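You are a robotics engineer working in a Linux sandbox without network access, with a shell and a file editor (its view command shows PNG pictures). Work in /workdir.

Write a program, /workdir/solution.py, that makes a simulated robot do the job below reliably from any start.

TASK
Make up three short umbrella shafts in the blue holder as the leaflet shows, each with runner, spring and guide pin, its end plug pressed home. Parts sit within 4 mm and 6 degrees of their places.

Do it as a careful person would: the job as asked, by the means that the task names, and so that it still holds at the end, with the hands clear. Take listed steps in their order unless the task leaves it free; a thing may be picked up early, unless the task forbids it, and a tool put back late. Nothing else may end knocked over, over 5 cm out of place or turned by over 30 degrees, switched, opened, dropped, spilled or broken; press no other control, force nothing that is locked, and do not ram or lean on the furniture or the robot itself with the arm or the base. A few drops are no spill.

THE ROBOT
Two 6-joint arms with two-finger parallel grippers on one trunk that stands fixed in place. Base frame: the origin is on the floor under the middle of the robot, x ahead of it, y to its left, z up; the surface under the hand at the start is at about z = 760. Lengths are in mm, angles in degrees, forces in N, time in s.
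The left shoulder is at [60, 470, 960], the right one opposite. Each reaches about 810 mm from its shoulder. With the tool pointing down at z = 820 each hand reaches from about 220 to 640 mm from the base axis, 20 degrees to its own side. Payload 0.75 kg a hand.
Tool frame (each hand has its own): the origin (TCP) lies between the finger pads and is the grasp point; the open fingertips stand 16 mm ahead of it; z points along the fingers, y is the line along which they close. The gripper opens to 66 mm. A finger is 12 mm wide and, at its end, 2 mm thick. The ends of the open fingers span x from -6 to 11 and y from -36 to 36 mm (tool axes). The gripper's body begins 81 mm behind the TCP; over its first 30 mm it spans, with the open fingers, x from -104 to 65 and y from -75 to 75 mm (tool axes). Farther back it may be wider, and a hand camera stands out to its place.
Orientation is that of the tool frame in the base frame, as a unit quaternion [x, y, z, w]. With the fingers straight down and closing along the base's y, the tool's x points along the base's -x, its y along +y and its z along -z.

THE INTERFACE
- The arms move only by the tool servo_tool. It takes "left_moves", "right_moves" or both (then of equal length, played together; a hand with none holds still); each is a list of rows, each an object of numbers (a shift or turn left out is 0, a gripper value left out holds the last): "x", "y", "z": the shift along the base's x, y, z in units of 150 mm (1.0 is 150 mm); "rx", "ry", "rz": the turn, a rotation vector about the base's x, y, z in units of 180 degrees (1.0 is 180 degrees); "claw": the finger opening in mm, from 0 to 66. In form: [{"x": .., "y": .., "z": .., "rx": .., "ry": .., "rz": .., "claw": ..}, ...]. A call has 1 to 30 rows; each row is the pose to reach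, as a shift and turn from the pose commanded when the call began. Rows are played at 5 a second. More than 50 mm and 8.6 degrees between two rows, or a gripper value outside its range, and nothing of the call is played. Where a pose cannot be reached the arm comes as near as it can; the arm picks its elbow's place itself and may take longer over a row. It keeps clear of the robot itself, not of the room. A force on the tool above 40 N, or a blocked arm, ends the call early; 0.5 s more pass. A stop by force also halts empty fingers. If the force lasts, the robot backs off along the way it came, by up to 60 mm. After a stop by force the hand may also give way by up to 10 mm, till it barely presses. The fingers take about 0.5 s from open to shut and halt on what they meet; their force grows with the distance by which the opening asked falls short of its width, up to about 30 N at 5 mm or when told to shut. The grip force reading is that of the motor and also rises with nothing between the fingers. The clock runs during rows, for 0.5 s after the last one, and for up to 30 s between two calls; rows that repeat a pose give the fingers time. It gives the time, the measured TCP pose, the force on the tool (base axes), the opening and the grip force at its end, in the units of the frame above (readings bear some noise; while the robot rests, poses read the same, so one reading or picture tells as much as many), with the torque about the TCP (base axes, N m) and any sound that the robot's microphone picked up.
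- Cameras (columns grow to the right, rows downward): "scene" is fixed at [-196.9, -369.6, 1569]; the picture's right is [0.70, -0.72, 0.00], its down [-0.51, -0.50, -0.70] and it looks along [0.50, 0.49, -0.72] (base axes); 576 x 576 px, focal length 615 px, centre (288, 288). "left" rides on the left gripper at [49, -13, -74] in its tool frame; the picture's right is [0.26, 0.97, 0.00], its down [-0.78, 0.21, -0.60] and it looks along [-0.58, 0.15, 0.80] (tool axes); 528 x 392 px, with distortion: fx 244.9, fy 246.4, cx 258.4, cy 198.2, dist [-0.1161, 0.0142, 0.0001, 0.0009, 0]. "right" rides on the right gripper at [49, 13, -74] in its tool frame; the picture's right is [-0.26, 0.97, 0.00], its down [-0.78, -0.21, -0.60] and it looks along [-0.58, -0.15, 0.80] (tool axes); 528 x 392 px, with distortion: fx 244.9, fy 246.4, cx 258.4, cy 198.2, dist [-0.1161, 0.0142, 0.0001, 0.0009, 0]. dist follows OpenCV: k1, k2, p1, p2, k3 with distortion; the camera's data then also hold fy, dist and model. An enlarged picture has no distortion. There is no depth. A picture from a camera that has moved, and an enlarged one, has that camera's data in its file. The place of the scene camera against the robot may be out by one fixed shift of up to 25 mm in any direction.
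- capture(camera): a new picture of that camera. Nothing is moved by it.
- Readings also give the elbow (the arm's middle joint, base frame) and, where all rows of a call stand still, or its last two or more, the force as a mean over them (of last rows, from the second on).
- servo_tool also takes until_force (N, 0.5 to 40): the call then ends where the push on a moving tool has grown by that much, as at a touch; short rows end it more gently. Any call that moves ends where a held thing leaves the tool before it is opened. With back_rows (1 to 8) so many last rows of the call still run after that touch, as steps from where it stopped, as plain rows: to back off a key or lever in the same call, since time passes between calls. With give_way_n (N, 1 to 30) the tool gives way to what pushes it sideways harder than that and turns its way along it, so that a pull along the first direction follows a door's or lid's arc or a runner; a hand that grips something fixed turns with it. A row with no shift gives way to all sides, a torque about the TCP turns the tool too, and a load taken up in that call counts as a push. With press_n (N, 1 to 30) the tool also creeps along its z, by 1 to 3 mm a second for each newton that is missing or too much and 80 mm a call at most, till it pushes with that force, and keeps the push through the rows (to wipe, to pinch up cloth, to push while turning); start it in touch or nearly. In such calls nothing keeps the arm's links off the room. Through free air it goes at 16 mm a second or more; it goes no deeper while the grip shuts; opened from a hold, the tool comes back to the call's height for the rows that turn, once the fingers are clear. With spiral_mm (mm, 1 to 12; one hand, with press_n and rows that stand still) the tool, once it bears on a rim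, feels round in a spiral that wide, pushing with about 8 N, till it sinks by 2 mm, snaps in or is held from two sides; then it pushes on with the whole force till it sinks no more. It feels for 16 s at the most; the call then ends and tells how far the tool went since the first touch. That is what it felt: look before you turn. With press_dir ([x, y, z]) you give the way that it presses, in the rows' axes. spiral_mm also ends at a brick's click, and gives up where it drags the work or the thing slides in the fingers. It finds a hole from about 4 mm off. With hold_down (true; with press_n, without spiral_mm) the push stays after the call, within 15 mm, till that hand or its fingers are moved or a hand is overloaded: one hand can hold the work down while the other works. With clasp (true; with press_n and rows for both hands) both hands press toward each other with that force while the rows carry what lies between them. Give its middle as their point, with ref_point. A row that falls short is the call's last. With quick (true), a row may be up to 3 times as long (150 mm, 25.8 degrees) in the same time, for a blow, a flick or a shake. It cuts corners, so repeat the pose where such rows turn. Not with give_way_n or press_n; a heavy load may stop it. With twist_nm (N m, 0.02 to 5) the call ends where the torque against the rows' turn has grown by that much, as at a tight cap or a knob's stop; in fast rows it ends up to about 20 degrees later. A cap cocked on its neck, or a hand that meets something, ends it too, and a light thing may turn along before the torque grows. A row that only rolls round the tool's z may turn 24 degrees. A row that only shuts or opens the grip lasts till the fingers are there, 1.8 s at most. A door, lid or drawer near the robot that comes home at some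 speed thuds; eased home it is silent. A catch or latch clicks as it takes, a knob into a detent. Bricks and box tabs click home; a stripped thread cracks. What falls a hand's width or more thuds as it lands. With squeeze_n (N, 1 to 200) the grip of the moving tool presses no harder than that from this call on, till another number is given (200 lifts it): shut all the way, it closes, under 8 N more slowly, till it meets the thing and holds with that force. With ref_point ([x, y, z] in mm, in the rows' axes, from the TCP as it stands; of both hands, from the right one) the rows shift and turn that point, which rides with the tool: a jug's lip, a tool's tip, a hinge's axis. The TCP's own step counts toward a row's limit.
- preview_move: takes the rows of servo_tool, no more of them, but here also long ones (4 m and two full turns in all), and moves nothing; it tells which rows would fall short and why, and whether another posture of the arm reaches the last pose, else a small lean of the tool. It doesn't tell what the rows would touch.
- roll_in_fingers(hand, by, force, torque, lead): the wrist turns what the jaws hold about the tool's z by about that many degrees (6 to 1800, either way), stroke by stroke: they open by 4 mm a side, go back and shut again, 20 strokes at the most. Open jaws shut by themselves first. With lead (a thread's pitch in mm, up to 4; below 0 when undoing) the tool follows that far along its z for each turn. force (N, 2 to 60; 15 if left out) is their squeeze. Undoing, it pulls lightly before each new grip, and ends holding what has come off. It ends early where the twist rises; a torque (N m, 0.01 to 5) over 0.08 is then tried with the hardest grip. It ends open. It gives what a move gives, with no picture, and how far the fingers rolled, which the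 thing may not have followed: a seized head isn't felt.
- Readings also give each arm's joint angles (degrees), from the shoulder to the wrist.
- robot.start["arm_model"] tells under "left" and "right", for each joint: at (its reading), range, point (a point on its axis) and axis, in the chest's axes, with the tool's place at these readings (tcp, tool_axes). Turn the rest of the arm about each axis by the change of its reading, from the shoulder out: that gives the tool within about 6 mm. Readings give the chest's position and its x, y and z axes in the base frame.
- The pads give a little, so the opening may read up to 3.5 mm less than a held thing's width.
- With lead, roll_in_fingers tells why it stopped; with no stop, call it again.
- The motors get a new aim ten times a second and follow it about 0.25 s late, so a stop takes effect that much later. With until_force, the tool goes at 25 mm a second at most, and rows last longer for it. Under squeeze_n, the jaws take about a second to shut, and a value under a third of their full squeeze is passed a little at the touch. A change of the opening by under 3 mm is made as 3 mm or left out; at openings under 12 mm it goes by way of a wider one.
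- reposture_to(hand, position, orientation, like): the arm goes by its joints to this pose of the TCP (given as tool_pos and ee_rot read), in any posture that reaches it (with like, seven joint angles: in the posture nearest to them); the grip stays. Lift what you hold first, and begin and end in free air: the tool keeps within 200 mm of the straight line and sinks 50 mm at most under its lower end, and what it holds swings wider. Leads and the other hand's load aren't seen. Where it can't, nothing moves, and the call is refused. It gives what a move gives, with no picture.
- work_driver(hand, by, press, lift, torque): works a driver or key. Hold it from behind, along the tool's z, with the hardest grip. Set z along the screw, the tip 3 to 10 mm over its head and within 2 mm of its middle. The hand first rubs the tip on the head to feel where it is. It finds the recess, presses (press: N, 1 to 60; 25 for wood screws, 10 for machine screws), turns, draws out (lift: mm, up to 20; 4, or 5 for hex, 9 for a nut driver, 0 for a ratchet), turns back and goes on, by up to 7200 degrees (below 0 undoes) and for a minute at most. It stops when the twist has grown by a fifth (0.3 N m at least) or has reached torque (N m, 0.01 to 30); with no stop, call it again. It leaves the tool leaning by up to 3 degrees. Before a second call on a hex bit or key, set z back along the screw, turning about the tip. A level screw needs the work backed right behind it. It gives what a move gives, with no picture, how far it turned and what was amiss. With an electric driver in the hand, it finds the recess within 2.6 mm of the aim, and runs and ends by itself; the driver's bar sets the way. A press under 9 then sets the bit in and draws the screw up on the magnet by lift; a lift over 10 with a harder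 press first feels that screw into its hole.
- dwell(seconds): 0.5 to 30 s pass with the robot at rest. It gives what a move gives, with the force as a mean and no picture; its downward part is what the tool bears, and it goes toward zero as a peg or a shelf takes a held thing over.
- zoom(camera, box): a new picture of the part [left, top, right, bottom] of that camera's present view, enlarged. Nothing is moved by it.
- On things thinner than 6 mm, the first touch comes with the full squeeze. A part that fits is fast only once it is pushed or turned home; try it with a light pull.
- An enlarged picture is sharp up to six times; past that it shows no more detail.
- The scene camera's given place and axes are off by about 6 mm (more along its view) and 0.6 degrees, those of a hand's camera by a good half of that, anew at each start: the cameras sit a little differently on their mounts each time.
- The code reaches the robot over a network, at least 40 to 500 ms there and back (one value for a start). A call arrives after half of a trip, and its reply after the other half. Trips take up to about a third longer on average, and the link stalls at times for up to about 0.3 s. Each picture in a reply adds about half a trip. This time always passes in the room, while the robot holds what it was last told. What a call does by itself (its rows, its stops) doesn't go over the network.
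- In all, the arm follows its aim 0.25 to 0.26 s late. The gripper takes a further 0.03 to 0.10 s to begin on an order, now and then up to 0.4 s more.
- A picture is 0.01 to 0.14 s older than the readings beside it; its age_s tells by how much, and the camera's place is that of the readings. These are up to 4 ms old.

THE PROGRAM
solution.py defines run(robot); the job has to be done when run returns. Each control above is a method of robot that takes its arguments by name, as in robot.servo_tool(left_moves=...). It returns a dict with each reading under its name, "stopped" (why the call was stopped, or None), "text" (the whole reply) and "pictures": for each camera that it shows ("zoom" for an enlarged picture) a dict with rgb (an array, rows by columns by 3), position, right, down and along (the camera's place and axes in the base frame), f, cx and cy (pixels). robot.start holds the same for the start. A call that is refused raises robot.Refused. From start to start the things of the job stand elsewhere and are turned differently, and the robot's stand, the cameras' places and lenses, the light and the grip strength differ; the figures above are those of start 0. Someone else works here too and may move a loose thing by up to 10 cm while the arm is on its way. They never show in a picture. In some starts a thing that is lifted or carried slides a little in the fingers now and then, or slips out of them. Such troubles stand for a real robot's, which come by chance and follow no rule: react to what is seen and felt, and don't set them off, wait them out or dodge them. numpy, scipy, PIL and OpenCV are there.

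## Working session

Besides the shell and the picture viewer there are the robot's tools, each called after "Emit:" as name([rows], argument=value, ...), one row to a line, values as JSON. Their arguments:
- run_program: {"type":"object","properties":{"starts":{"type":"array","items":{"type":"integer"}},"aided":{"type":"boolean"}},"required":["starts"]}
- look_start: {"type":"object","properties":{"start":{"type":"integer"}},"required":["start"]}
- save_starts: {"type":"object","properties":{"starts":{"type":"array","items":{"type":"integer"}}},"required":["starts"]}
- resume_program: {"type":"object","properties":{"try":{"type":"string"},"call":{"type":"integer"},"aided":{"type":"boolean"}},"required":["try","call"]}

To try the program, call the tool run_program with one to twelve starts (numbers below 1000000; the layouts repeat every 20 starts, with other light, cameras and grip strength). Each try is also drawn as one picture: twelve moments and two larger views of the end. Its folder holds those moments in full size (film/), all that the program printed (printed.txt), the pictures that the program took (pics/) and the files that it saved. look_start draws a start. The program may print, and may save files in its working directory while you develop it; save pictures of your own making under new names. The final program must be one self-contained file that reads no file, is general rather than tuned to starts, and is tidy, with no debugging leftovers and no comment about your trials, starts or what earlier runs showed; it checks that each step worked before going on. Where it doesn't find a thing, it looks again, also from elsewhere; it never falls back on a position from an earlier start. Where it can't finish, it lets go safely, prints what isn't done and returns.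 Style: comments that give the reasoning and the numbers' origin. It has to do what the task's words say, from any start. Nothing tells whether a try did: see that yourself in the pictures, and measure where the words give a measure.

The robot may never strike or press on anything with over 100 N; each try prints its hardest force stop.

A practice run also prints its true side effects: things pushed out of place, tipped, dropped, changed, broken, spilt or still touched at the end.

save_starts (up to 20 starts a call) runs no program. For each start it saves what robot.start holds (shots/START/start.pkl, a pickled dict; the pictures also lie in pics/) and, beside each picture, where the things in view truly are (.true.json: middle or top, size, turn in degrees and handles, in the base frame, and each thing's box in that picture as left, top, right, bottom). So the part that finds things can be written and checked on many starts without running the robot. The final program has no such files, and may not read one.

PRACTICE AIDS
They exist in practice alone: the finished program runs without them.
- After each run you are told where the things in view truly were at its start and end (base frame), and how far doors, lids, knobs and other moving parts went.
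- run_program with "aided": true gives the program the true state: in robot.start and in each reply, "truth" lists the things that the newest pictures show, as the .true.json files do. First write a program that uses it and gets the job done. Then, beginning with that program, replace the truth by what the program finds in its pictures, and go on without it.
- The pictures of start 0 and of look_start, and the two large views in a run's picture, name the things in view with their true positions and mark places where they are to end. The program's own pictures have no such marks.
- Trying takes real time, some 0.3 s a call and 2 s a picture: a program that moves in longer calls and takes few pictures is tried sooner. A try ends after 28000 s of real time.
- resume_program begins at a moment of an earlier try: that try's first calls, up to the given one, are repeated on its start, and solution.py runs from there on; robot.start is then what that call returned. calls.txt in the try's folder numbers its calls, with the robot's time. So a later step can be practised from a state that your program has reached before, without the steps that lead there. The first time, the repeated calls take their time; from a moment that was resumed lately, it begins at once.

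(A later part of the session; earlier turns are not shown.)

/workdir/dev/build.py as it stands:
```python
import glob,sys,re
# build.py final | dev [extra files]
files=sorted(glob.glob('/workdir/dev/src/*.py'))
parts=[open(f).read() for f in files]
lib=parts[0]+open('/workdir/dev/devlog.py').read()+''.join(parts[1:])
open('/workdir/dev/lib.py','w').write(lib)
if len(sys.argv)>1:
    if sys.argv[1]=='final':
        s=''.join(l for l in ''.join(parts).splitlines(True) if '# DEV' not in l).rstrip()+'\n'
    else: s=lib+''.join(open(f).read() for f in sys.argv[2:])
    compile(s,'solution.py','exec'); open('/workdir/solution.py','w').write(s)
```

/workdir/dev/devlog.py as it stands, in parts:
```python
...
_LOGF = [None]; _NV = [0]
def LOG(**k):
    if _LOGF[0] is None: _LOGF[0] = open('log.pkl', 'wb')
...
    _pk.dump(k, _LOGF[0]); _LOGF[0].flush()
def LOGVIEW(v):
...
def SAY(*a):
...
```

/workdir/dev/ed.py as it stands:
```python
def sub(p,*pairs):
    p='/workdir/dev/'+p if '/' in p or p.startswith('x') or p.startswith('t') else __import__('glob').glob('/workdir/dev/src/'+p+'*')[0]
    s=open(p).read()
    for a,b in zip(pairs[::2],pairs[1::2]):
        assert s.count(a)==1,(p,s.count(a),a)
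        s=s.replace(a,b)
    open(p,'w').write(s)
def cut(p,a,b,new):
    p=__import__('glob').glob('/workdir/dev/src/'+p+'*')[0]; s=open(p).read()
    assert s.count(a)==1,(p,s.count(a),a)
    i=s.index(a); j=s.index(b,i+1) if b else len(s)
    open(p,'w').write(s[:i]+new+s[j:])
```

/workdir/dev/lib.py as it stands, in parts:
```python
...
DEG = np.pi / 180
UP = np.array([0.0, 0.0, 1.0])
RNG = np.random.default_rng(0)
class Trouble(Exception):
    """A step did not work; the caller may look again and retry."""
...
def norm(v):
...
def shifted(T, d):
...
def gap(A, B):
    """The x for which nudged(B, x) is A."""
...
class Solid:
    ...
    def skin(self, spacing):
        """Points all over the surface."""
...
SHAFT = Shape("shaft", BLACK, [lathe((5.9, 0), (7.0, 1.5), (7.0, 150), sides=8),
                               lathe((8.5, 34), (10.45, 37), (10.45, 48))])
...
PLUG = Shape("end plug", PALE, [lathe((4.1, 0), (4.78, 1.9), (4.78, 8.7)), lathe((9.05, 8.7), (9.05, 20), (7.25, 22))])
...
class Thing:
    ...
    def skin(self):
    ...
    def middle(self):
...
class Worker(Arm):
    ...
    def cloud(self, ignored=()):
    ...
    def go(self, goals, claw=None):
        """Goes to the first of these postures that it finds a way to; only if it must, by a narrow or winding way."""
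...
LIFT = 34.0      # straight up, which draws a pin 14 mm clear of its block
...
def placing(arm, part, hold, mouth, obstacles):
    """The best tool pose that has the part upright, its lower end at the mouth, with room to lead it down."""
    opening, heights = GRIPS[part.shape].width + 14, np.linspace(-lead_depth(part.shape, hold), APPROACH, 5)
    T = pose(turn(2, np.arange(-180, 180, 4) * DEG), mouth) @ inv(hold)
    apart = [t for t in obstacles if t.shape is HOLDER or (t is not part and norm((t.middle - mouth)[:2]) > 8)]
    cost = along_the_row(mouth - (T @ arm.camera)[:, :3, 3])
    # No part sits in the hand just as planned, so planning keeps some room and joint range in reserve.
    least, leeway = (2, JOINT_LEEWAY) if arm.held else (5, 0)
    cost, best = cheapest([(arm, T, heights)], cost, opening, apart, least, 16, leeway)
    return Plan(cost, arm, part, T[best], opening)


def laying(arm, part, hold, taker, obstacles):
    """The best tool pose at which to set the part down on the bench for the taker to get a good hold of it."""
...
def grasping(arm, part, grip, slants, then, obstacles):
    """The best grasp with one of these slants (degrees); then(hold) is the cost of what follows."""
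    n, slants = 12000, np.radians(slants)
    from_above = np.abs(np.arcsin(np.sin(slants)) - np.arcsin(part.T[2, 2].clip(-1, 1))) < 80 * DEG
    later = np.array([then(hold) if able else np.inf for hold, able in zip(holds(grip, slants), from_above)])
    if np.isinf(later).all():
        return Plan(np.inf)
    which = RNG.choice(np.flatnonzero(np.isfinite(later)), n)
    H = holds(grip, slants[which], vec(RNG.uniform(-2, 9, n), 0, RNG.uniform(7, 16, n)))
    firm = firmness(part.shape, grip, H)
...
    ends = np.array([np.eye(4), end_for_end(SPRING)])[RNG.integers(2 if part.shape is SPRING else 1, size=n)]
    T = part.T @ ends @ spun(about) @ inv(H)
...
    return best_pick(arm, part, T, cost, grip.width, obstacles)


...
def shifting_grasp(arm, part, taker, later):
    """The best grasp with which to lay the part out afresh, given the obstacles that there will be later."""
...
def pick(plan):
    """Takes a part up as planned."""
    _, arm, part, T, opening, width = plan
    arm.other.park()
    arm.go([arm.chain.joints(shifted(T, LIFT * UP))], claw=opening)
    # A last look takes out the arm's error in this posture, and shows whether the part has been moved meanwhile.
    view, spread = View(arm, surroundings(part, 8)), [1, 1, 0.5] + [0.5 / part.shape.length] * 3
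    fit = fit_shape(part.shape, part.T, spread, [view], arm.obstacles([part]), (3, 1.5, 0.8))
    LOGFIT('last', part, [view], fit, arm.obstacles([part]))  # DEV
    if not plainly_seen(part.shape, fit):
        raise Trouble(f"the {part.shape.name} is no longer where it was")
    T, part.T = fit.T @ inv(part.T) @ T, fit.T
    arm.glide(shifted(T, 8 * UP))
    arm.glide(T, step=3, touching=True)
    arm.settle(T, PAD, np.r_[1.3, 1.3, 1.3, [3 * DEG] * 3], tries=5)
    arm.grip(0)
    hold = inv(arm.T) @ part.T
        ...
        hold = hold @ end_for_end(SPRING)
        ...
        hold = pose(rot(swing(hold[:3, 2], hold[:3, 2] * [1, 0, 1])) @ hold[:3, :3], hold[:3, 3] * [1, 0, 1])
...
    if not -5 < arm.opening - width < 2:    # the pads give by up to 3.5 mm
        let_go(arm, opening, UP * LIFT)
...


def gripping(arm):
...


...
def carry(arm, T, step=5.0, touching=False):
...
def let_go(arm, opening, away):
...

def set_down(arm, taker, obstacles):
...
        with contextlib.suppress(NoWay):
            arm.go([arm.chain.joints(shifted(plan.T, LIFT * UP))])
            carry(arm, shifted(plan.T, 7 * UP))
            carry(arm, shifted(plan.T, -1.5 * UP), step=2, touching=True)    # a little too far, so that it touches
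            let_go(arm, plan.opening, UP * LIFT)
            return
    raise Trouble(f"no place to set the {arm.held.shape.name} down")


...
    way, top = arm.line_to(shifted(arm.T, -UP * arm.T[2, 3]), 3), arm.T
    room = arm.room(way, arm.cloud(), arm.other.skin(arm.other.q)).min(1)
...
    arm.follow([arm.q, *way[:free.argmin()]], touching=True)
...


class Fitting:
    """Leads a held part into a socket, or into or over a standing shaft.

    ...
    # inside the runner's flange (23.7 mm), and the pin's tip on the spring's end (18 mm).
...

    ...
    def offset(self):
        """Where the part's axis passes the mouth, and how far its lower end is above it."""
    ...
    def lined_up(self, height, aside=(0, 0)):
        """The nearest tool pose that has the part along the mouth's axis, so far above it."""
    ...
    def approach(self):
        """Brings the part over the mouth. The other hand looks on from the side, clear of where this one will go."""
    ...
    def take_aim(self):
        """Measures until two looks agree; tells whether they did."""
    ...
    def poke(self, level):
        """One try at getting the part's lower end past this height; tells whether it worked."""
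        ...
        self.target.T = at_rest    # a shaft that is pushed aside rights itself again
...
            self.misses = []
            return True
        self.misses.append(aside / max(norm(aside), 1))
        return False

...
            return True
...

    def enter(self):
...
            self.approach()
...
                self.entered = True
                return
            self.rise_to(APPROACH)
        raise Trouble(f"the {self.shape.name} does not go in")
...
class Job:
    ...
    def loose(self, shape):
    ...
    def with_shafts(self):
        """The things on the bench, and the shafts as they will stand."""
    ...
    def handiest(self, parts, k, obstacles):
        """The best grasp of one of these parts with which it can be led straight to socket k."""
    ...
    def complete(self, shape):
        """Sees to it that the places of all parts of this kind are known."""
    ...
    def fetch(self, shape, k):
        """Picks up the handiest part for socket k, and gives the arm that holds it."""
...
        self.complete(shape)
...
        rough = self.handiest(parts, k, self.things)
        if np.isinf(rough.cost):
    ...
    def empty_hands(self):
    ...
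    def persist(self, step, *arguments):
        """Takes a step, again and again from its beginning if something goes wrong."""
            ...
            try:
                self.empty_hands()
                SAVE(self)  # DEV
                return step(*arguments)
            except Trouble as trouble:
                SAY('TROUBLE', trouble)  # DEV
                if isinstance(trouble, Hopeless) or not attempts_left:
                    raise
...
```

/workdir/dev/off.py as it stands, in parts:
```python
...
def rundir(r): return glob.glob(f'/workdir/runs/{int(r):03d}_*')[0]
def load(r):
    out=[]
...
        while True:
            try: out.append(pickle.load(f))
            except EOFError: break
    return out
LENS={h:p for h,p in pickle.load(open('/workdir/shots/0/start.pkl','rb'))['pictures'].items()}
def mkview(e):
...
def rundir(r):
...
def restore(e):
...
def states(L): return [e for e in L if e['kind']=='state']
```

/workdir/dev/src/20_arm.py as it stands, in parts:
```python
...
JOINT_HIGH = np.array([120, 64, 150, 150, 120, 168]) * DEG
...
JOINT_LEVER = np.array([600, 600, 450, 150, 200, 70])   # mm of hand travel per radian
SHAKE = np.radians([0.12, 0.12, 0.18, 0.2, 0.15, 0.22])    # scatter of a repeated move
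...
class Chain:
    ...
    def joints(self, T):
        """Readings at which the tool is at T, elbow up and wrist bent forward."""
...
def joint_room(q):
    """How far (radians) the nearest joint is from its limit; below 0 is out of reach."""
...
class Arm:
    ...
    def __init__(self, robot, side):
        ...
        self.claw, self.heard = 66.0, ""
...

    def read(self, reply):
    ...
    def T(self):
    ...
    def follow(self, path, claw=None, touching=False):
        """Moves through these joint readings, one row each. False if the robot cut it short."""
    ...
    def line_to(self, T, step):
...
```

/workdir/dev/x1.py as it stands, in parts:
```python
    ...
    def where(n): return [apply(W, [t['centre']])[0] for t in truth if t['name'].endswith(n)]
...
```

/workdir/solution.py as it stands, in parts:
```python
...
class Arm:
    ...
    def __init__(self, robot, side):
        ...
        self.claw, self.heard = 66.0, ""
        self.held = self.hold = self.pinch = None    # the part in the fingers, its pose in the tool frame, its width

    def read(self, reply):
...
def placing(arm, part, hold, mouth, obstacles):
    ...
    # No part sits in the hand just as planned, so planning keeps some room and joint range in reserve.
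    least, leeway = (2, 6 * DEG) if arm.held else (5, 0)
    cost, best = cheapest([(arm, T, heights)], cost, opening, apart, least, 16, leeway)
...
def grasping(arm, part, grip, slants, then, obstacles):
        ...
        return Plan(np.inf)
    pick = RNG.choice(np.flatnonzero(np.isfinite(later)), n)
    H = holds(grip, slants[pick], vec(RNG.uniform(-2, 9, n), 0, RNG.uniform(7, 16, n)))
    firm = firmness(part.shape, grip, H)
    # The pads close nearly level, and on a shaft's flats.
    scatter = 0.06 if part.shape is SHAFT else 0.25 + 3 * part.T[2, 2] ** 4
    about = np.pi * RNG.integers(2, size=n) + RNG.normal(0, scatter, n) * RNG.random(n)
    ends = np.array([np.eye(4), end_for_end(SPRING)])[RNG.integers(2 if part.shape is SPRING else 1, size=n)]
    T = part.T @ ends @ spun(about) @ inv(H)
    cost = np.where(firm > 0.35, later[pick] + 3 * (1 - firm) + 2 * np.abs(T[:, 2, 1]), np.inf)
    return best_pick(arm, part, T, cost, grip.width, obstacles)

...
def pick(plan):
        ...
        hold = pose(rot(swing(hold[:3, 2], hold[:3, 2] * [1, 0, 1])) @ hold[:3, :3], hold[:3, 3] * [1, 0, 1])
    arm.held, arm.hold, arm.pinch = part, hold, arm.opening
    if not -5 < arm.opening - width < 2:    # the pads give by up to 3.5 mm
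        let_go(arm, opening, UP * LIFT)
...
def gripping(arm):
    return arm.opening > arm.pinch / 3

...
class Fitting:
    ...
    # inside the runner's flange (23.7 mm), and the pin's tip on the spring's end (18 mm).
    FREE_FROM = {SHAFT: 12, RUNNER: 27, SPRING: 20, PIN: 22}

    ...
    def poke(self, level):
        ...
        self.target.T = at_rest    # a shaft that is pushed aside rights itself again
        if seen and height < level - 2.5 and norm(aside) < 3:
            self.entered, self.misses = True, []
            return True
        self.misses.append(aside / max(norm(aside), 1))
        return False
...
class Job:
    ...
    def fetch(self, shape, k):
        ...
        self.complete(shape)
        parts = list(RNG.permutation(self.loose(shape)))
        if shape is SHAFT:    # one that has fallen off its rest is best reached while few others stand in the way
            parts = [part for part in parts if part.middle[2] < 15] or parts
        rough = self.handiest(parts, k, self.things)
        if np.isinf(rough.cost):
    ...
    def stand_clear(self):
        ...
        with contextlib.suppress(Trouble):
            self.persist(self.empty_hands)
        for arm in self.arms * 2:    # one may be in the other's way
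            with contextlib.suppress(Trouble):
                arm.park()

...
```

View /tmp/a.png

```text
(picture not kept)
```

```bash
cd /workdir/dev; python3 - <<'E'
from ed import *
cut('60','def set_down(','class Fitting','''def set_down(arm, taker, obstacles):
    """Lays the held part out for the taker, or else puts it back where it came from."""
    plans = sorted((laying(arm, arm.held, arm.hold, taker, obstacles) for _ in range(8)), key=lambda plan: plan.cost)
    for plan in [plan for plan in plans[:3] if np.isfinite(plan.cost)] + [arm.picked]:
        with contextlib.suppress(NoWay):
            arm.go([arm.chain.joints(shifted(plan.T, LIFT * UP))])
            carry(arm, shifted(plan.T, 7 * UP))
            carry(arm, shifted(plan.T, -1.5 * UP), step=2, touching=True)    # a little too far, so that it touches
            let_go(arm, plan.opening, UP * LIFT)
            return
    raise Trouble(f"no place to set the {arm.held.shape.name} down")


def lower_and_let_go(arm):
    """The last resort for a held part: straight down while there is room."""
    way, top = arm.line_to(shifted(arm.T, -UP * arm.T[2, 3]), 3), arm.T
    room = arm.room(way, arm.cloud(), arm.other.skin(arm.other.q)).min(1)
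    free = (room > min(room[0] - 1, 0)) & (joint_room(way) > -JOINT_LEEWAY)
    arm.follow([arm.q, *way[:free.argmin()]], touching=True)
    let_go(arm, arm.picked.opening, gap(top, arm.T)[:3])


''')
sub('60','''    arm.held, arm.hold, arm.pinch = part, hold, arm.opening
''','''    arm.held, arm.hold, arm.picked = part, hold, plan._replace(T=T)
''','''arm.opening > arm.pinch / 3''','''arm.opening > arm.picked.width / 4''',
'''        if seen and height < level - 2.5 and norm(aside) < 3:
            self.entered, self.misses = True, []
            return True
''','''        chamfers = 4 if self.shape is SHAFT else 2.5    # so deep a part gets without having found the bore
        if seen and height < level - chamfers and norm(aside) < 3:
            self.misses = []
            return True
''','''    def enter(self):
        for _ in range(5):
            self.approach()
            if self.take_aim() and any(self.poke(0) for _ in range(7)):
                return
''','''    def slides_in(self):
        """Tells whether the part goes on freely to where it can no longer fall out."""
        if self.shape is PLUG:
            return True
        carry(self.arm, self.lined_up(-15), step=3, touching=True)
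        SAY('   slid', *self.offset(), self.arm.force)  # DEV
        return self.height < -10.5

    def enter(self):
        """A part that wedges also turns between the pads, so it is drawn out and measured anew."""
        for _ in range(8):
            self.approach()
            if self.take_aim() and any(self.poke(0) for _ in range(7)) and self.slides_in():
                self.entered = True
                return
''','''FREE_FROM = {SHAFT: 12,''','''FREE_FROM = {SHAFT: 10,''')
sub('20','''        self.held = self.hold = self.pinch = None    # the part in the fingers, its pose in the tool frame, its width
''','''        self.held = self.hold = self.picked = None    # the part in the fingers, its pose in the tool frame, its grasp
''','''JOINT_LEVER =''','''JOINT_LEEWAY = 6 * DEG    # by which these limits may be passed at need
JOINT_LEVER =''')
sub('55','''(2, 6 * DEG) if arm.held''','''(2, JOINT_LEEWAY) if arm.held''',
'''    # The pads close nearly level, and on a shaft's flats.
    scatter = 0.06 if part.shape is SHAFT else 0.25 + 3 * part.T[2, 2] ** 4
    about = np.pi * RNG.integers(2, size=n) + RNG.normal(0, scatter, n) * RNG.random(n)
''','''    # The pads close nearly level, all the more on a shaft, which has flats there.
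    about = np.pi * RNG.integers(2, size=n) + RNG.normal(0, 0.35 + 3 * part.T[2, 2] ** 4, n) * RNG.random(n)
''','''    cost = np.where(firm > 0.35, later[pick] + 3 * (1 - firm) + 2 * np.abs(T[:, 2, 1]), np.inf)
''','''    askew = np.abs(T[:, 2, 1]) * (6 if part.shape is SHAFT else 2)
    cost = np.where(firm > 0.35, later[which] + 3 * (1 - firm) + askew, np.inf)
''','''    pick = RNG.choice(np.flatnonzero''','''    which = RNG.choice(np.flatnonzero''','''slants[pick]''','''slants[which]''')
sub('70','''        parts = list(RNG.permutation(self.loose(shape)))
        if shape is SHAFT:    # one that has fallen off its rest is best reached while few others stand in the way
            parts = [part for part in parts if part.middle[2] < 15] or parts
''','''        # One that has just been found astray gets the first try: it may be in the way, or get hemmed in.
        parts = [part for part in self.loose(shape) if part not in known] or RNG.permutation(known)
''','''and gives the arm that holds it."""
        self.complete(shape)
''','''and gives the arm that holds it."""
        known = self.loose(shape)
        self.complete(shape)
''','''            self.persist(self.empty_hands)
        for arm in self.arms * 2:    # one may be in the other's way
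            with contextlib.suppress(Trouble):
''','''            self.empty_hands()
        for arm in self.arms * 2:    # one may be in the other's way
            if arm.held:
                lower_and_let_go(arm)
            with contextlib.suppress(Trouble):
''')
sub('./devlog.py','''    if _LOGF[0] is None: _LOGF[0] = open('log.pkl', 'wb')
''','''    if _LOGF[0] is None: _LOGF[0] = open('log.pkl', 'wb')
    if _LOGF[0].tell() > 30e6: _LOGF[0] = open(_LOGF[0].name + '+', 'wb')
''')
sub('./off.py','''    with open(rundir(r)+'/log.pkl','rb') as f:
        while True:
            try: out.append(pickle.load(f))
            except EOFError: return out
''','''    for n in sorted(glob.glob(rundir(r)+'/log.pkl*')):
      with open(n,'rb') as f:
        while True:
            try: out.append(pickle.load(f))
            except EOFError: break
    return out
''')
E
cat tr.sh; grep -n "pinch" src/*; grep -h "spring" ../runs/021_start3[4-6]/say.txt | head -3; python3 - <<'E'
from off import *
for r in ('21_37','19_21','20_32'):
  print([(e['name'][:2],e['opening']) for e in load(r) if e['kind']=='grasp'])
job=restore(states(load('23_45'))[-1])
for part in job.loose(SHAFT):
    g=job.handiest([part],0,job.things); print(part.middle,g.cost,g.T is not None and g.T[2,1])
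    if g.cost>3: s=shifting_grasp(job.arms[0],part,job.arms[0],job.with_shafts()); print(s.cost,s.T[2,1])
E
```

```text
#!/bin/bash
# tr.sh RUN : only the unusual fittings of each start
for d in /workdir/runs/$1_*; do echo "== ${d##*_}"; awk '/present/{printf "\n%s %s %s:", $1,$4,$5} /UNSURE/{printf " U(%s %s %s)",$3,$4,$5} /TROUBLE/{$2="";printf "\n!! %s",$0} /found/{printf " found"} /poked/{printf " p%s", $5} /led/&&!/settled/{printf " l%s", $5} /rest v/{printf " R%s@%s",$6,$8} /push/{f=$4} /snap/{printf " s%s", f} /shift/{printf " shift %s",$4}' $d/say.txt | grep -E 'U\(|!!| p-?[0-9].* p-?[0-9]|R.*R|shift ([3-9]|inf|[0-9][0-9])|s[45][05]'; done
362 869s present spring 0 [-119.8,-246.9,18.4] [-0.0,1.0,0.0] 0.3 right
406 957s present spring 1 [-82.4,-247.0,18.4] [-0.0,1.0,-0.0] 0.6 right
441 1029s present spring 2 [-155.9,-249.8,18.3] [-0.0,1.0,0.0] 1.2 left
[('sh', 12.0), ('sh', 12.0), ('sh', 12.0), ('ru', 26.4), ('ru', 24.8)]
[('ru', 24.7), ('en', 7.9), ('en', 16.4), ('sh', 12.1), ('sh', 12.0), ('sh', 12.0), ('ru', 26.4), ('ru', 25.7), ('ru', 24.6), ('sp', 6.8)]
[('en', 16.6), ('en', 16.6), ('en', 16.6), ('sh', 12.2), ('sh', 12.2), ('sh', 12.2), ('ru', 25.9)]
[-111.49  228.65   19.12] 0.4763057431356419 0.0005042196469826807
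[-147.9   229.79   18.85] 0.5704142829718949 0.028827852240713877
[-31.21 207.03   9.51] 5.536583891263467 0.3027126391572662Traceback (most recent call last):
  File "<stdin>", line 7, in <module>
TypeError: 'NoneType' object is not subscriptable
```

```bash
cd /workdir/dev; python3 build.py dev; ls -la /workdir/solution.py src; cat tr.sh; wc -l src/*
```

```text
-rw-r--r-- 1 agent agent 109551 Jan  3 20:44 /workdir/solution.py

src:
total 136
drwxr-xr-x 2 agent agent  4096 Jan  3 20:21 .
drwxr-xr-x 3 agent agent  4096 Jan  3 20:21 ..
-rw-r--r-- 1 agent agent   746 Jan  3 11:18 00_head.py
-rw-r--r-- 1 agent agent  2563 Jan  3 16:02 10_geom.py
-rw-r--r-- 1 agent agent  3807 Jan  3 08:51 15_solid.py
-rw-r--r-- 1 agent agent 14513 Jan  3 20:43 20_arm.py
-rw-r--r-- 1 agent agent  3688 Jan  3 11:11 30_view.py
-rw-r--r-- 1 agent agent  3946 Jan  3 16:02 32_shapes.py
-rw-r--r-- 1 agent agent  2134 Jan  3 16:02 33_parts.py
-rw-r--r-- 1 agent agent  7203 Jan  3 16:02 35_fit.py
-rw-r--r-- 1 agent agent 12490 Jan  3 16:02 40_plan.py
-rw-r--r-- 1 agent agent  4465 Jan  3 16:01 45_calib.py
-rw-r--r-- 1 agent agent  9113 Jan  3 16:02 50_chart.py
-rw-r--r-- 1 agent agent 10187 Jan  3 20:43 55_grasp.py
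-rw-r--r-- 1 agent agent 19622 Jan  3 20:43 60_handle.py
-rw-r--r-- 1 agent agent 12131 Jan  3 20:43 70_job.py
#!/bin/bash
# tr.sh RUN : only the unusual fittings of each start
for d in /workdir/runs/$1_*; do echo "== ${d##*_}"; awk '/present/{printf "\n%s %s %s:", $1,$4,$5} /UNSURE/{printf " U(%s %s %s)",$3,$4,$5} /TROUBLE/{$2="";printf "\n!! %s",$0} /found/{printf " found"} /poked/{printf " p%s", $5} /led/&&!/settled/{printf " l%s", $5} /rest v/{printf " R%s@%s",$6,$8} /push/{f=$4} /snap/{printf " s%s", f} /shift/{printf " shift %s",$4}' $d/say.txt | grep -E 'U\(|!!| p-?[0-9].* p-?[0-9]|R.*R|shift ([3-9]|inf|[0-9][0-9])|s[45][05]'; done
    34 src/00_head.py
    95 src/10_geom.py
    84 src/15_solid.py
   269 src/20_arm.py
    85 src/30_view.py
    77 src/32_shapes.py
    39 src/33_parts.py
   126 src/35_fit.py
   240 src/40_plan.py
    80 src/45_calib.py
   162 src/50_chart.py
   174 src/55_grasp.py
   373 src/60_handle.py
   252 src/70_job.py
  2090 total
```

```bash
cd /workdir/dev; cat src/60_handle.py
```

```text
# ---------------------------------------------------------------- handling

def surroundings(thing, margin, low=0.0, high=None):
    """The corners of a box round a stretch of a part's axis."""
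    high = thing.shape.length if high is None else high
    reach = thing.shape.radius + margin
    return apply(thing.T, vec(*grid([-reach, reach], [-reach, reach], [low - margin, high + margin])))


def plainly_seen(shape, fit):
    """A rightly placed outline is borne out along more than half of its length; a spring has none of its own."""
    return fit.least_share > (0.28 if shape is SPRING else 0.38)


def fit_widely(part, sideways, views, others, more_starts=()):
    """Fits a part that may be a centimetre or two off, along its axis or in these directions."""
    slides = range(-18, 19, 6) if part.shape.length > 100 else range(-8, 9, 4)
    fit = fit_part(part.shape, [part.T], views, others, slides)
    if fit.least_share > 0.72:
        return fit
    starts = [shifted(part.T, way * s) for way in sideways for s in (-14, -7, 7, 14)]
    fits = [fit, fit_part(part.shape, starts, views, others, slides)]
    fits += [fit_part(part.shape, [T], views, others) for T in more_starts]
    return max(fits, key=lambda fit: fit.support)


def look_from_two_sides(arm, thing, elevation, subject):
    """Two close views by this arm, or else by the other; none if neither gets there."""
    views, axis = [], apply(thing.T, vec(0, 0, np.linspace(0, thing.shape.length, 8)))
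    for hand in (arm, arm.other):
        with contextlib.suppress(NoWay):
            hand.other.park()
            while len(views) < 2:
                hand.face(axis, (150, 230), elevation, [view.T for view in views], subject)
                views.append(View(hand, surroundings(thing, 14)))
            return views
    return []


def locate(arm, part):
    """Measures a loose part at close range; False if it is not there."""
    views, others = look_from_two_sides(arm, part, (42, 85), [part]), arm.obstacles([part])
    # From afar, a stubby part's direction can be mistaken altogether.
    ways = part.shape.centred(facing(*np.radians([[0, 45, 90, 135, 0], [0, 0, 0, 0, 90]])), part.middle)
    fit = fit_widely(part, part.T[:3, :2].T, views, others, ways if part.shape in STUBBY_PARTS else ())
    LOGFIT('locate', part, views, fit, others)  # DEV
    part.T = levelled(fit.T)
    part.T = shifted(part.T, -UP * min(part.skin()[:, 2].min(), 0))    # its shadow can draw the outline into the bench
    return plainly_seen(part.shape, fit) and stands_apart(part, others)


def pick(plan):
    """Takes a part up as planned."""
    _, arm, part, T, opening, width = plan
    arm.other.park()
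    arm.go([arm.chain.joints(shifted(T, LIFT * UP))], claw=opening)
    # A last look takes out the arm's error in this posture, and shows whether the part has been moved meanwhile.
    view, spread = View(arm, surroundings(part, 8)), [1, 1, 0.5] + [0.5 / part.shape.length] * 3
    fit = fit_shape(part.shape, part.T, spread, [view], arm.obstacles([part]), (3, 1.5, 0.8))
    LOGFIT('last', part, [view], fit, arm.obstacles([part]))  # DEV
    if not plainly_seen(part.shape, fit):
        raise Trouble(f"the {part.shape.name} is no longer where it was")
    T, part.T = fit.T @ inv(part.T) @ T, fit.T
    arm.glide(shifted(T, 8 * UP))
    arm.glide(T, step=3, touching=True)
    arm.settle(T, PAD, np.r_[1.3, 1.3, 1.3, [3 * DEG] * 3], tries=5)
    arm.grip(0)
    hold = inv(arm.T) @ part.T
    LOG(kind='grasp', name=part.shape.name, off=gap(arm.T, T), opening=arm.opening, hold=hold)  # DEV
    if hold[0, 2] > 0 and part.shape is SPRING:
        hold = hold @ end_for_end(SPRING)
    if abs(hold[1, 2]) < 0.7:    # the pads draw the part into the plane between them, unless they hold its ends
        hold = pose(rot(swing(hold[:3, 2], hold[:3, 2] * [1, 0, 1])) @ hold[:3, :3], hold[:3, 3] * [1, 0, 1])
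    arm.held, arm.hold, arm.picked = part, hold, plan._replace(T=T)
    if not -5 < arm.opening - width < 2:    # the pads give by up to 3.5 mm
        let_go(arm, opening, UP * LIFT)
        raise Trouble(f"the fingers did not close on the {part.shape.name}")
    carry(arm, shifted(arm.T, LIFT * UP))


def gripping(arm):
    return arm.opening > arm.picked.width / 4


def check_grip(arm):
    if not gripping(arm):
        raise Slipped(f"the {arm.held.shape.name} slipped out of the fingers")


def carry(arm, T, step=5.0, touching=False):
    check_grip(arm)
    arrived = arm.glide(T, step, touching)
    check_grip(arm)
    if not arrived:
        raise Trouble(f"the {arm.side} arm was stopped with the {arm.held.shape.name}")


def let_go(arm, opening, away):
    arm.held.T = levelled(arm.T @ arm.hold)
    arm.held = None
    arm.grip(opening)
    arm.glide(shifted(arm.T, away), touching=True)


def set_down(arm, taker, obstacles):
    """Lays the held part out for the taker, or else puts it back where it came from."""
    plans = sorted((laying(arm, arm.held, arm.hold, taker, obstacles) for _ in range(8)), key=lambda plan: plan.cost)
    for plan in [plan for plan in plans[:3] if np.isfinite(plan.cost)] + [arm.picked]:
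        with contextlib.suppress(NoWay):
            arm.go([arm.chain.joints(shifted(plan.T, LIFT * UP))])
            carry(arm, shifted(plan.T, 7 * UP))
            carry(arm, shifted(plan.T, -1.5 * UP), step=2, touching=True)    # a little too far, so that it touches
            let_go(arm, plan.opening, UP * LIFT)
            return
    raise Trouble(f"no place to set the {arm.held.shape.name} down")


def lower_and_let_go(arm):
    """The last resort for a held part: straight down while there is room."""
    way, top = arm.line_to(shifted(arm.T, -UP * arm.T[2, 3]), 3), arm.T
    room = arm.room(way, arm.cloud(), arm.other.skin(arm.other.q)).min(1)
    free = (room > min(room[0] - 1, 0)) & (joint_room(way) > -JOINT_LEEWAY)
    arm.follow([arm.q, *way[:free.argmin()]], touching=True)
    let_go(arm, arm.picked.opening, gap(top, arm.T)[:3])


class Fitting:
    """Leads a held part into a socket, or into or over a standing shaft.

    There is about 1 mm of play, no more than a single move scatters. So both hands' cameras
    measure part and mouth together, the hand hovers until its readings have them in line,
    and it then tries a short, light poke, again and again if need be.
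    """
    HOVER, POKE = 3.0, 6.0
    TOLERANCE = np.r_[0.45, 0.45, 1.8, 1.6 * DEG, 1.6 * DEG, 10 * DEG]
    # From these depths on a part slides down by itself. Before, the shaft's rim can catch
    # inside the runner's flange (23.7 mm), and the pin's tip on the spring's end (18 mm).
    FREE_FROM = {SHAFT: 10, RUNNER: 27, SPRING: 20, PIN: 22}

    def __init__(self, arm, socket, shaft):
        self.arm, self.part, self.shape = arm, arm.held, arm.held.shape
        self.target = Thing(SHAFT_TOP, shaft.T) if shaft else Thing(HOLDER, np.eye(4))
        self.seat = pose(np.eye(3), SHAFT.length * UP if shaft else socket + SOCKET_TOP * UP)
        self.subject = [thing for thing in arm.things if thing.shape is HOLDER or thing in (shaft, self.part)]
        self.neighbours = [thing for thing in arm.obstacles(self.subject) if thing.shape in (SHAFT, RUNNER)]
        self.plan = self.released = None
        self.entered = self.snapped = False
        self.posts, self.misses = [], []    # where the other camera has been, and where pokes have come down in vain

    @property
    def mouth(self):
        return self.target.T @ self.seat

    def round_mouth(self, reach, low, high):
        return apply(self.mouth, vec(*grid([-reach, reach], [-reach, reach], [low, high])))

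    def offset(self):
        """Where the part's axis passes the mouth, and how far its lower end is above it."""
        T = inv(self.mouth) @ self.arm.T @ self.arm.hold
        return T[:2, 3] - T[:2, 2] * min(T[2, 3], 0), T[2, 3]

    @property
    def height(self):
        return self.offset()[1]

    def lined_up(self, height, aside=(0, 0)):
        """The nearest tool pose that has the part along the mouth's axis, so far above it."""
        T = (self.arm.T if self.arm.held else self.released) @ self.arm.hold
        upright = rot(swing(T[:3, 2], self.mouth[:3, 2])) @ T[:3, :3]
        return pose(upright, apply(self.mouth, [[*aside, height]])[0]) @ inv(self.arm.hold)

    def rise_to(self, height):
        if self.height < height - 2.5:
            carry(self.arm, shifted(self.arm.T, UP * (height - self.height)), touching=True)

    def retreat(self):
        return 10 * UP - 26 * unit(self.plan.T[:3, 2] * [1, 1, 0])

    def approach(self):
        """Brings the part over the mouth. The other hand looks on from the side, clear of where this one will go."""
        arm = self.arm
        arm.other.park()
        self.plan = placing(arm, self.part, arm.hold, self.mouth[:3, 3], arm.things)
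        if np.isinf(self.plan.cost):
            raise Trouble(f"the {self.shape.name} cannot be fitted as it is held")
        arm.go([arm.chain.joints(shifted(self.plan.T, APPROACH * UP))])
        check_grip(arm)
        self.part.T, down = arm.T @ arm.hold, -UP * lead_depth(self.shape, arm.hold)
        arm.intended = list(arm.chain.joints(shifted(self.plan.T, np.array([0 * UP, down, down + self.retreat()]))))
        try:
            arm.other.face(self.mouth[:3, 3] + vec(0, 0, [1, 6, 12, 20]), (120, 220), (16, 42),
                           [arm.T @ arm.camera], self.subject, self.posts)
        finally:
            arm.intended = []
        self.posts.append(arm.other.T @ arm.other.camera)

    def measure(self, doubt, widely=False):
        """Fits the mouth and the part to a picture by each hand; their poses may be off by so many mm.
        Tells how far off the part was, or infinity unless both pictures show both."""
        arm, part, target = self.arm, self.part, self.target
        part.T = arm.T @ arm.hold
        around = np.vstack([surroundings(part, 18 if widely else 3 + 2 * doubt, 0, min(self.shape.length, 50)),
                            self.round_mouth(18, -32 if self.shape is RUNNER else -20, 0)])
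        views, others = [View(hand, around) for hand in (arm, arm.other)], [arm] + self.neighbours
        reaches = [reach for reach in (7, 4) if reach < 2.5 * doubt] + [2, 1, 0.6]
        # The holder is screwed down; a shaft rocks about its foot, and may be turned any way.
        spread = [1e-3] * 3 + [1e-5] * 3 if target.shape is HOLDER else [0.3] * 3 + [0.004 * doubt] * 2 + [0.2]
        spins = np.radians([0] if target.shape is HOLDER else [0, 15, -15])
        mouth = max((fit_shape(target.shape, T, spread, views, others + [part], reaches[-4:])
                     for T in target.T @ spun(spins)), key=lambda fit: fit.support)
        LOGFIT('target', target, views, mouth, others + [part])  # DEV
        for view, shift in zip(views, mouth.shifts):
            view.T = shifted(view.T, -shift)
        others.append(Thing(target.shape, mouth.T))
        if widely:    # it may have slid between the pads
            held = fit_widely(part, [np.cross(arm.T[:3, 1], part.T[:3, 2])], views, others)
        else:
            lean = doubt / (GRIPS[self.shape].high + 10)
            held = fit_shape(self.shape, part.T, [doubt] * 3 + [lean, lean, 0.01], views, others, reaches)
        LOGFIT('held', part, views, held, others)  # DEV
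        moved = gap(held.T, part.T)
        before = self.mouth  # DEV
        if min(mouth.least_share, held.least_share) < 0.24:
            SAY('   v%d' % views[0].id, SHARES(mouth), SHARES(held), 'UNSURE')  # DEV
            return np.inf
        target.T, part.T, arm.hold = mouth.T, held.T, inv(arm.T) @ held.T
        SAY('   v%d' % views[0].id, SHARES(mouth), SHARES(held), 'moved', moved[:3], moved[3:5] / DEG, 'mouth', (self.mouth - before)[:2, 3], 'off', *self.offset())  # DEV
        return norm(moved[:3])

    def take_aim(self):
        """Measures until two looks agree; tells whether they did."""
        if np.isinf(self.measure(4, widely=True)) or self.part.T[2, 2] < np.cos(9 * DEG):
            return False    # seen badly from here, or held so askew that the approach must be planned anew
        for _ in range(3):
            carry(self.arm, self.lined_up(2 * self.HOVER))
            if self.measure(2.5) < 1.5:
                return True
        return False

    def poke(self, level):
        """One try at getting the part's lower end past this height; tells whether it worked."""
        arm, tip, at_rest = self.arm, self.arm.hold[:3, 3], self.target.T
        # Aim away from where earlier pokes came down in vain, and vary the aim more and more.
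        aim = RNG.normal(0, min(0.1 * len(self.misses), 0.6), 2) - 0.8 * sum(self.misses) / (len(self.misses) + 1)
        self.rise_to(level + self.HOVER + 1)
        arm.settle(self.lined_up(level + self.HOVER, aim), tip, self.TOLERANCE, touching=level < 0)
        SAY('   settled', *self.offset(), 'aim', aim)  # DEV
        check_grip(arm)
        _, step = arm.best_step(self.lined_up(level - self.POKE, aim), tip, self.TOLERANCE * [1, 1, 0.5, 1, 1, 1])
        arm.follow([arm.q + step], touching=True)
        SAY('   poked', *self.offset())  # DEV
        check_grip(arm)
        # The part may have been pushed up between the pads; one that stands in the mouth cannot go far aside.
        seen = self.entered or self.measure(1.5) < 1.5 or np.isfinite(self.measure(4))
        aside, height = self.offset()
        self.target.T = at_rest    # a shaft that is pushed aside rights itself again
        chamfers = 4 if self.shape is SHAFT else 2.5    # so deep a part gets without having found the bore
        if seen and height < level - chamfers and norm(aside) < 3:
            self.misses = []
            return True
        self.misses.append(aside / max(norm(aside), 1))
        return False

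    def slides_in(self):
        """Tells whether the part goes on freely to where it can no longer fall out."""
        if self.shape is PLUG:
            return True
        carry(self.arm, self.lined_up(-15), step=3, touching=True)
        SAY('   slid', *self.offset(), self.arm.force)  # DEV
        return self.height < -10.5

    def enter(self):
        """A part that wedges also turns between the pads, so it is drawn out and measured anew."""
        for _ in range(8):
            self.approach()
            if self.take_aim() and any(self.poke(0) for _ in range(7)) and self.slides_in():
                self.entered = True
                return
            self.rise_to(APPROACH)
        raise Trouble(f"the {self.shape.name} does not go in")

    def lead(self):
        """Goes down in short stages, as the soft arm presses with about 1 N for each mm that it is held up."""
        depth, free = lead_depth(self.shape, self.arm.hold), self.FREE_FROM[self.shape]
        for _ in range(16):
            goal = max(self.height - 15 if self.height < -free else -free - 5, -depth)
            carry(self.arm, self.lined_up(goal), step=3, touching=True)
            SAY('   led', *self.offset(), self.arm.force)  # DEV
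            level = self.height
            if level < goal + 4.5:
                if level < 4.5 - depth:
                    return
            elif level < -free or not any(self.poke(level) for _ in range(20)):
                break
        carry(self.arm, self.lined_up(self.height + 1), touching=True)    # it binds; once let go it finds its own way

    def press(self):
        """Pushes the plug straight down, harder and harder, until it snaps home."""
        arm = self.arm
        arm.heard = ""
        # Friction in the joints takes a third of what is asked; push fits need up to 25 N.
        for force in range(5, 55, 5):
            check_grip(arm)
            q = arm.chain.joints(self.lined_up(self.height))
            pushed = arm.follow(np.linspace(arm.q, q + arm.yielding(q, -force * UP), 5)[1:], touching=True)
            SAY('   push', force, *self.offset(), arm.force, arm.opening, arm.heard)  # DEV
            slides = self.height < -14    # between the pads, as home is at -8.7
            if self.snapped or slides or not pushed or arm.force[2] > 30:
                break
            self.snapped = "snap" in arm.heard    # one more push then seats it fully
        self.snapped = "snap" in arm.heard
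        arm.glide(self.lined_up(self.height), touching=True)

    def sighted(self, views):
        """How far above the mouth these views have the lower end of the released part, if they show it on the axis."""
        home = -GRIPS[self.shape].depth
        heights = {SPRING: [-105, -50, -15], PIN: [-45, -17]}.get(self.shape, np.arange(home, 0, 6))
        fits = [fit_shape(self.shape, self.lined_up(height) @ self.arm.hold, [1.5, 1.5, 2, 0.02, 0.02, 0.01], views,
                          [self.arm, self.target] + self.neighbours, (4, 2, 1, 0.6)) for height in heights]
        best = max(fits, key=lambda fit: fit.support)
        height = (inv(self.mouth) @ best.T)[2, 3]
        LOGFIT('rest', self.part, views, best, [self.arm, self.target] + self.neighbours)  # DEV
        SAY('   rest v%d' % (views[0].id if views else -1), SHARES(best), '%.2f' % best.share, best.support, height)  # DEV
        # The shaft's bright rim alone accounts for half the outline of a pin's head.
        return height if best.share > (0.62 if self.shape is PIN else 0.45) else None

    def resting_height(self):
        arm = self.arm
        around = self.round_mouth(22, -115, 0) if self.shape is RUNNER else self.round_mouth(22, -20, 40)
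        height = self.sighted([View(hand, around) for hand in (arm, arm.other)])
        if height is None and self.shape not in INNER_PARTS:
            at_home = Thing(self.shape, shifted(self.mouth, -UP * GRIPS[self.shape].depth))
            with contextlib.suppress(NoWay):
                height = self.sighted(look_from_two_sides(arm, at_home, (15, 50), self.subject))
        return height

    def take_again(self, height):
        """Grips a part that has stayed at this height."""
        arm = self.arm
        T = self.lined_up(max(height, -lead_depth(self.shape, arm.hold)))
        arm.go([arm.chain.joints(shifted(T, self.retreat()))])
        arm.glide(T, step=3, touching=True)
        arm.settle(T, PAD, np.r_[1, 1, 1, [3 * DEG] * 3], tries=6)
        arm.grip(0)
        arm.held, arm.hold = self.part, inv(arm.T) @ self.lined_up(height) @ arm.hold

    def carry_out(self):
        """Tells whether the part is surely at home: an inner part that is lost over the mouth may or may not be."""
        try:
            self.enter()
        except Slipped:
            if self.height > APPROACH + 10 or norm(self.offset()[0]) > 10:
                raise
        height = None
        for _ in range(5):
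            with contextlib.suppress(Trouble):    # a look will tell what has come of it
                if height is not None:
                    self.take_again(height)
                    self.poke(height)
                self.press() if self.shape is PLUG else self.lead()
            if self.arm.held:
                self.released = self.arm.T
                let_go(self.arm, self.plan.opening, self.retreat())
            height = self.resting_height()
            if height is None:
                return self.entered and self.shape in INNER_PARTS
            self.entered = True
            # A plug that only sits in the shaft stands 1.3 mm higher than one that is home.
            if height + GRIPS[self.shape].depth < (0.5 if self.shape is PLUG and not self.snapped else 4):
                return True
        raise Hopeless(f"the {self.shape.name} does not go home")
```

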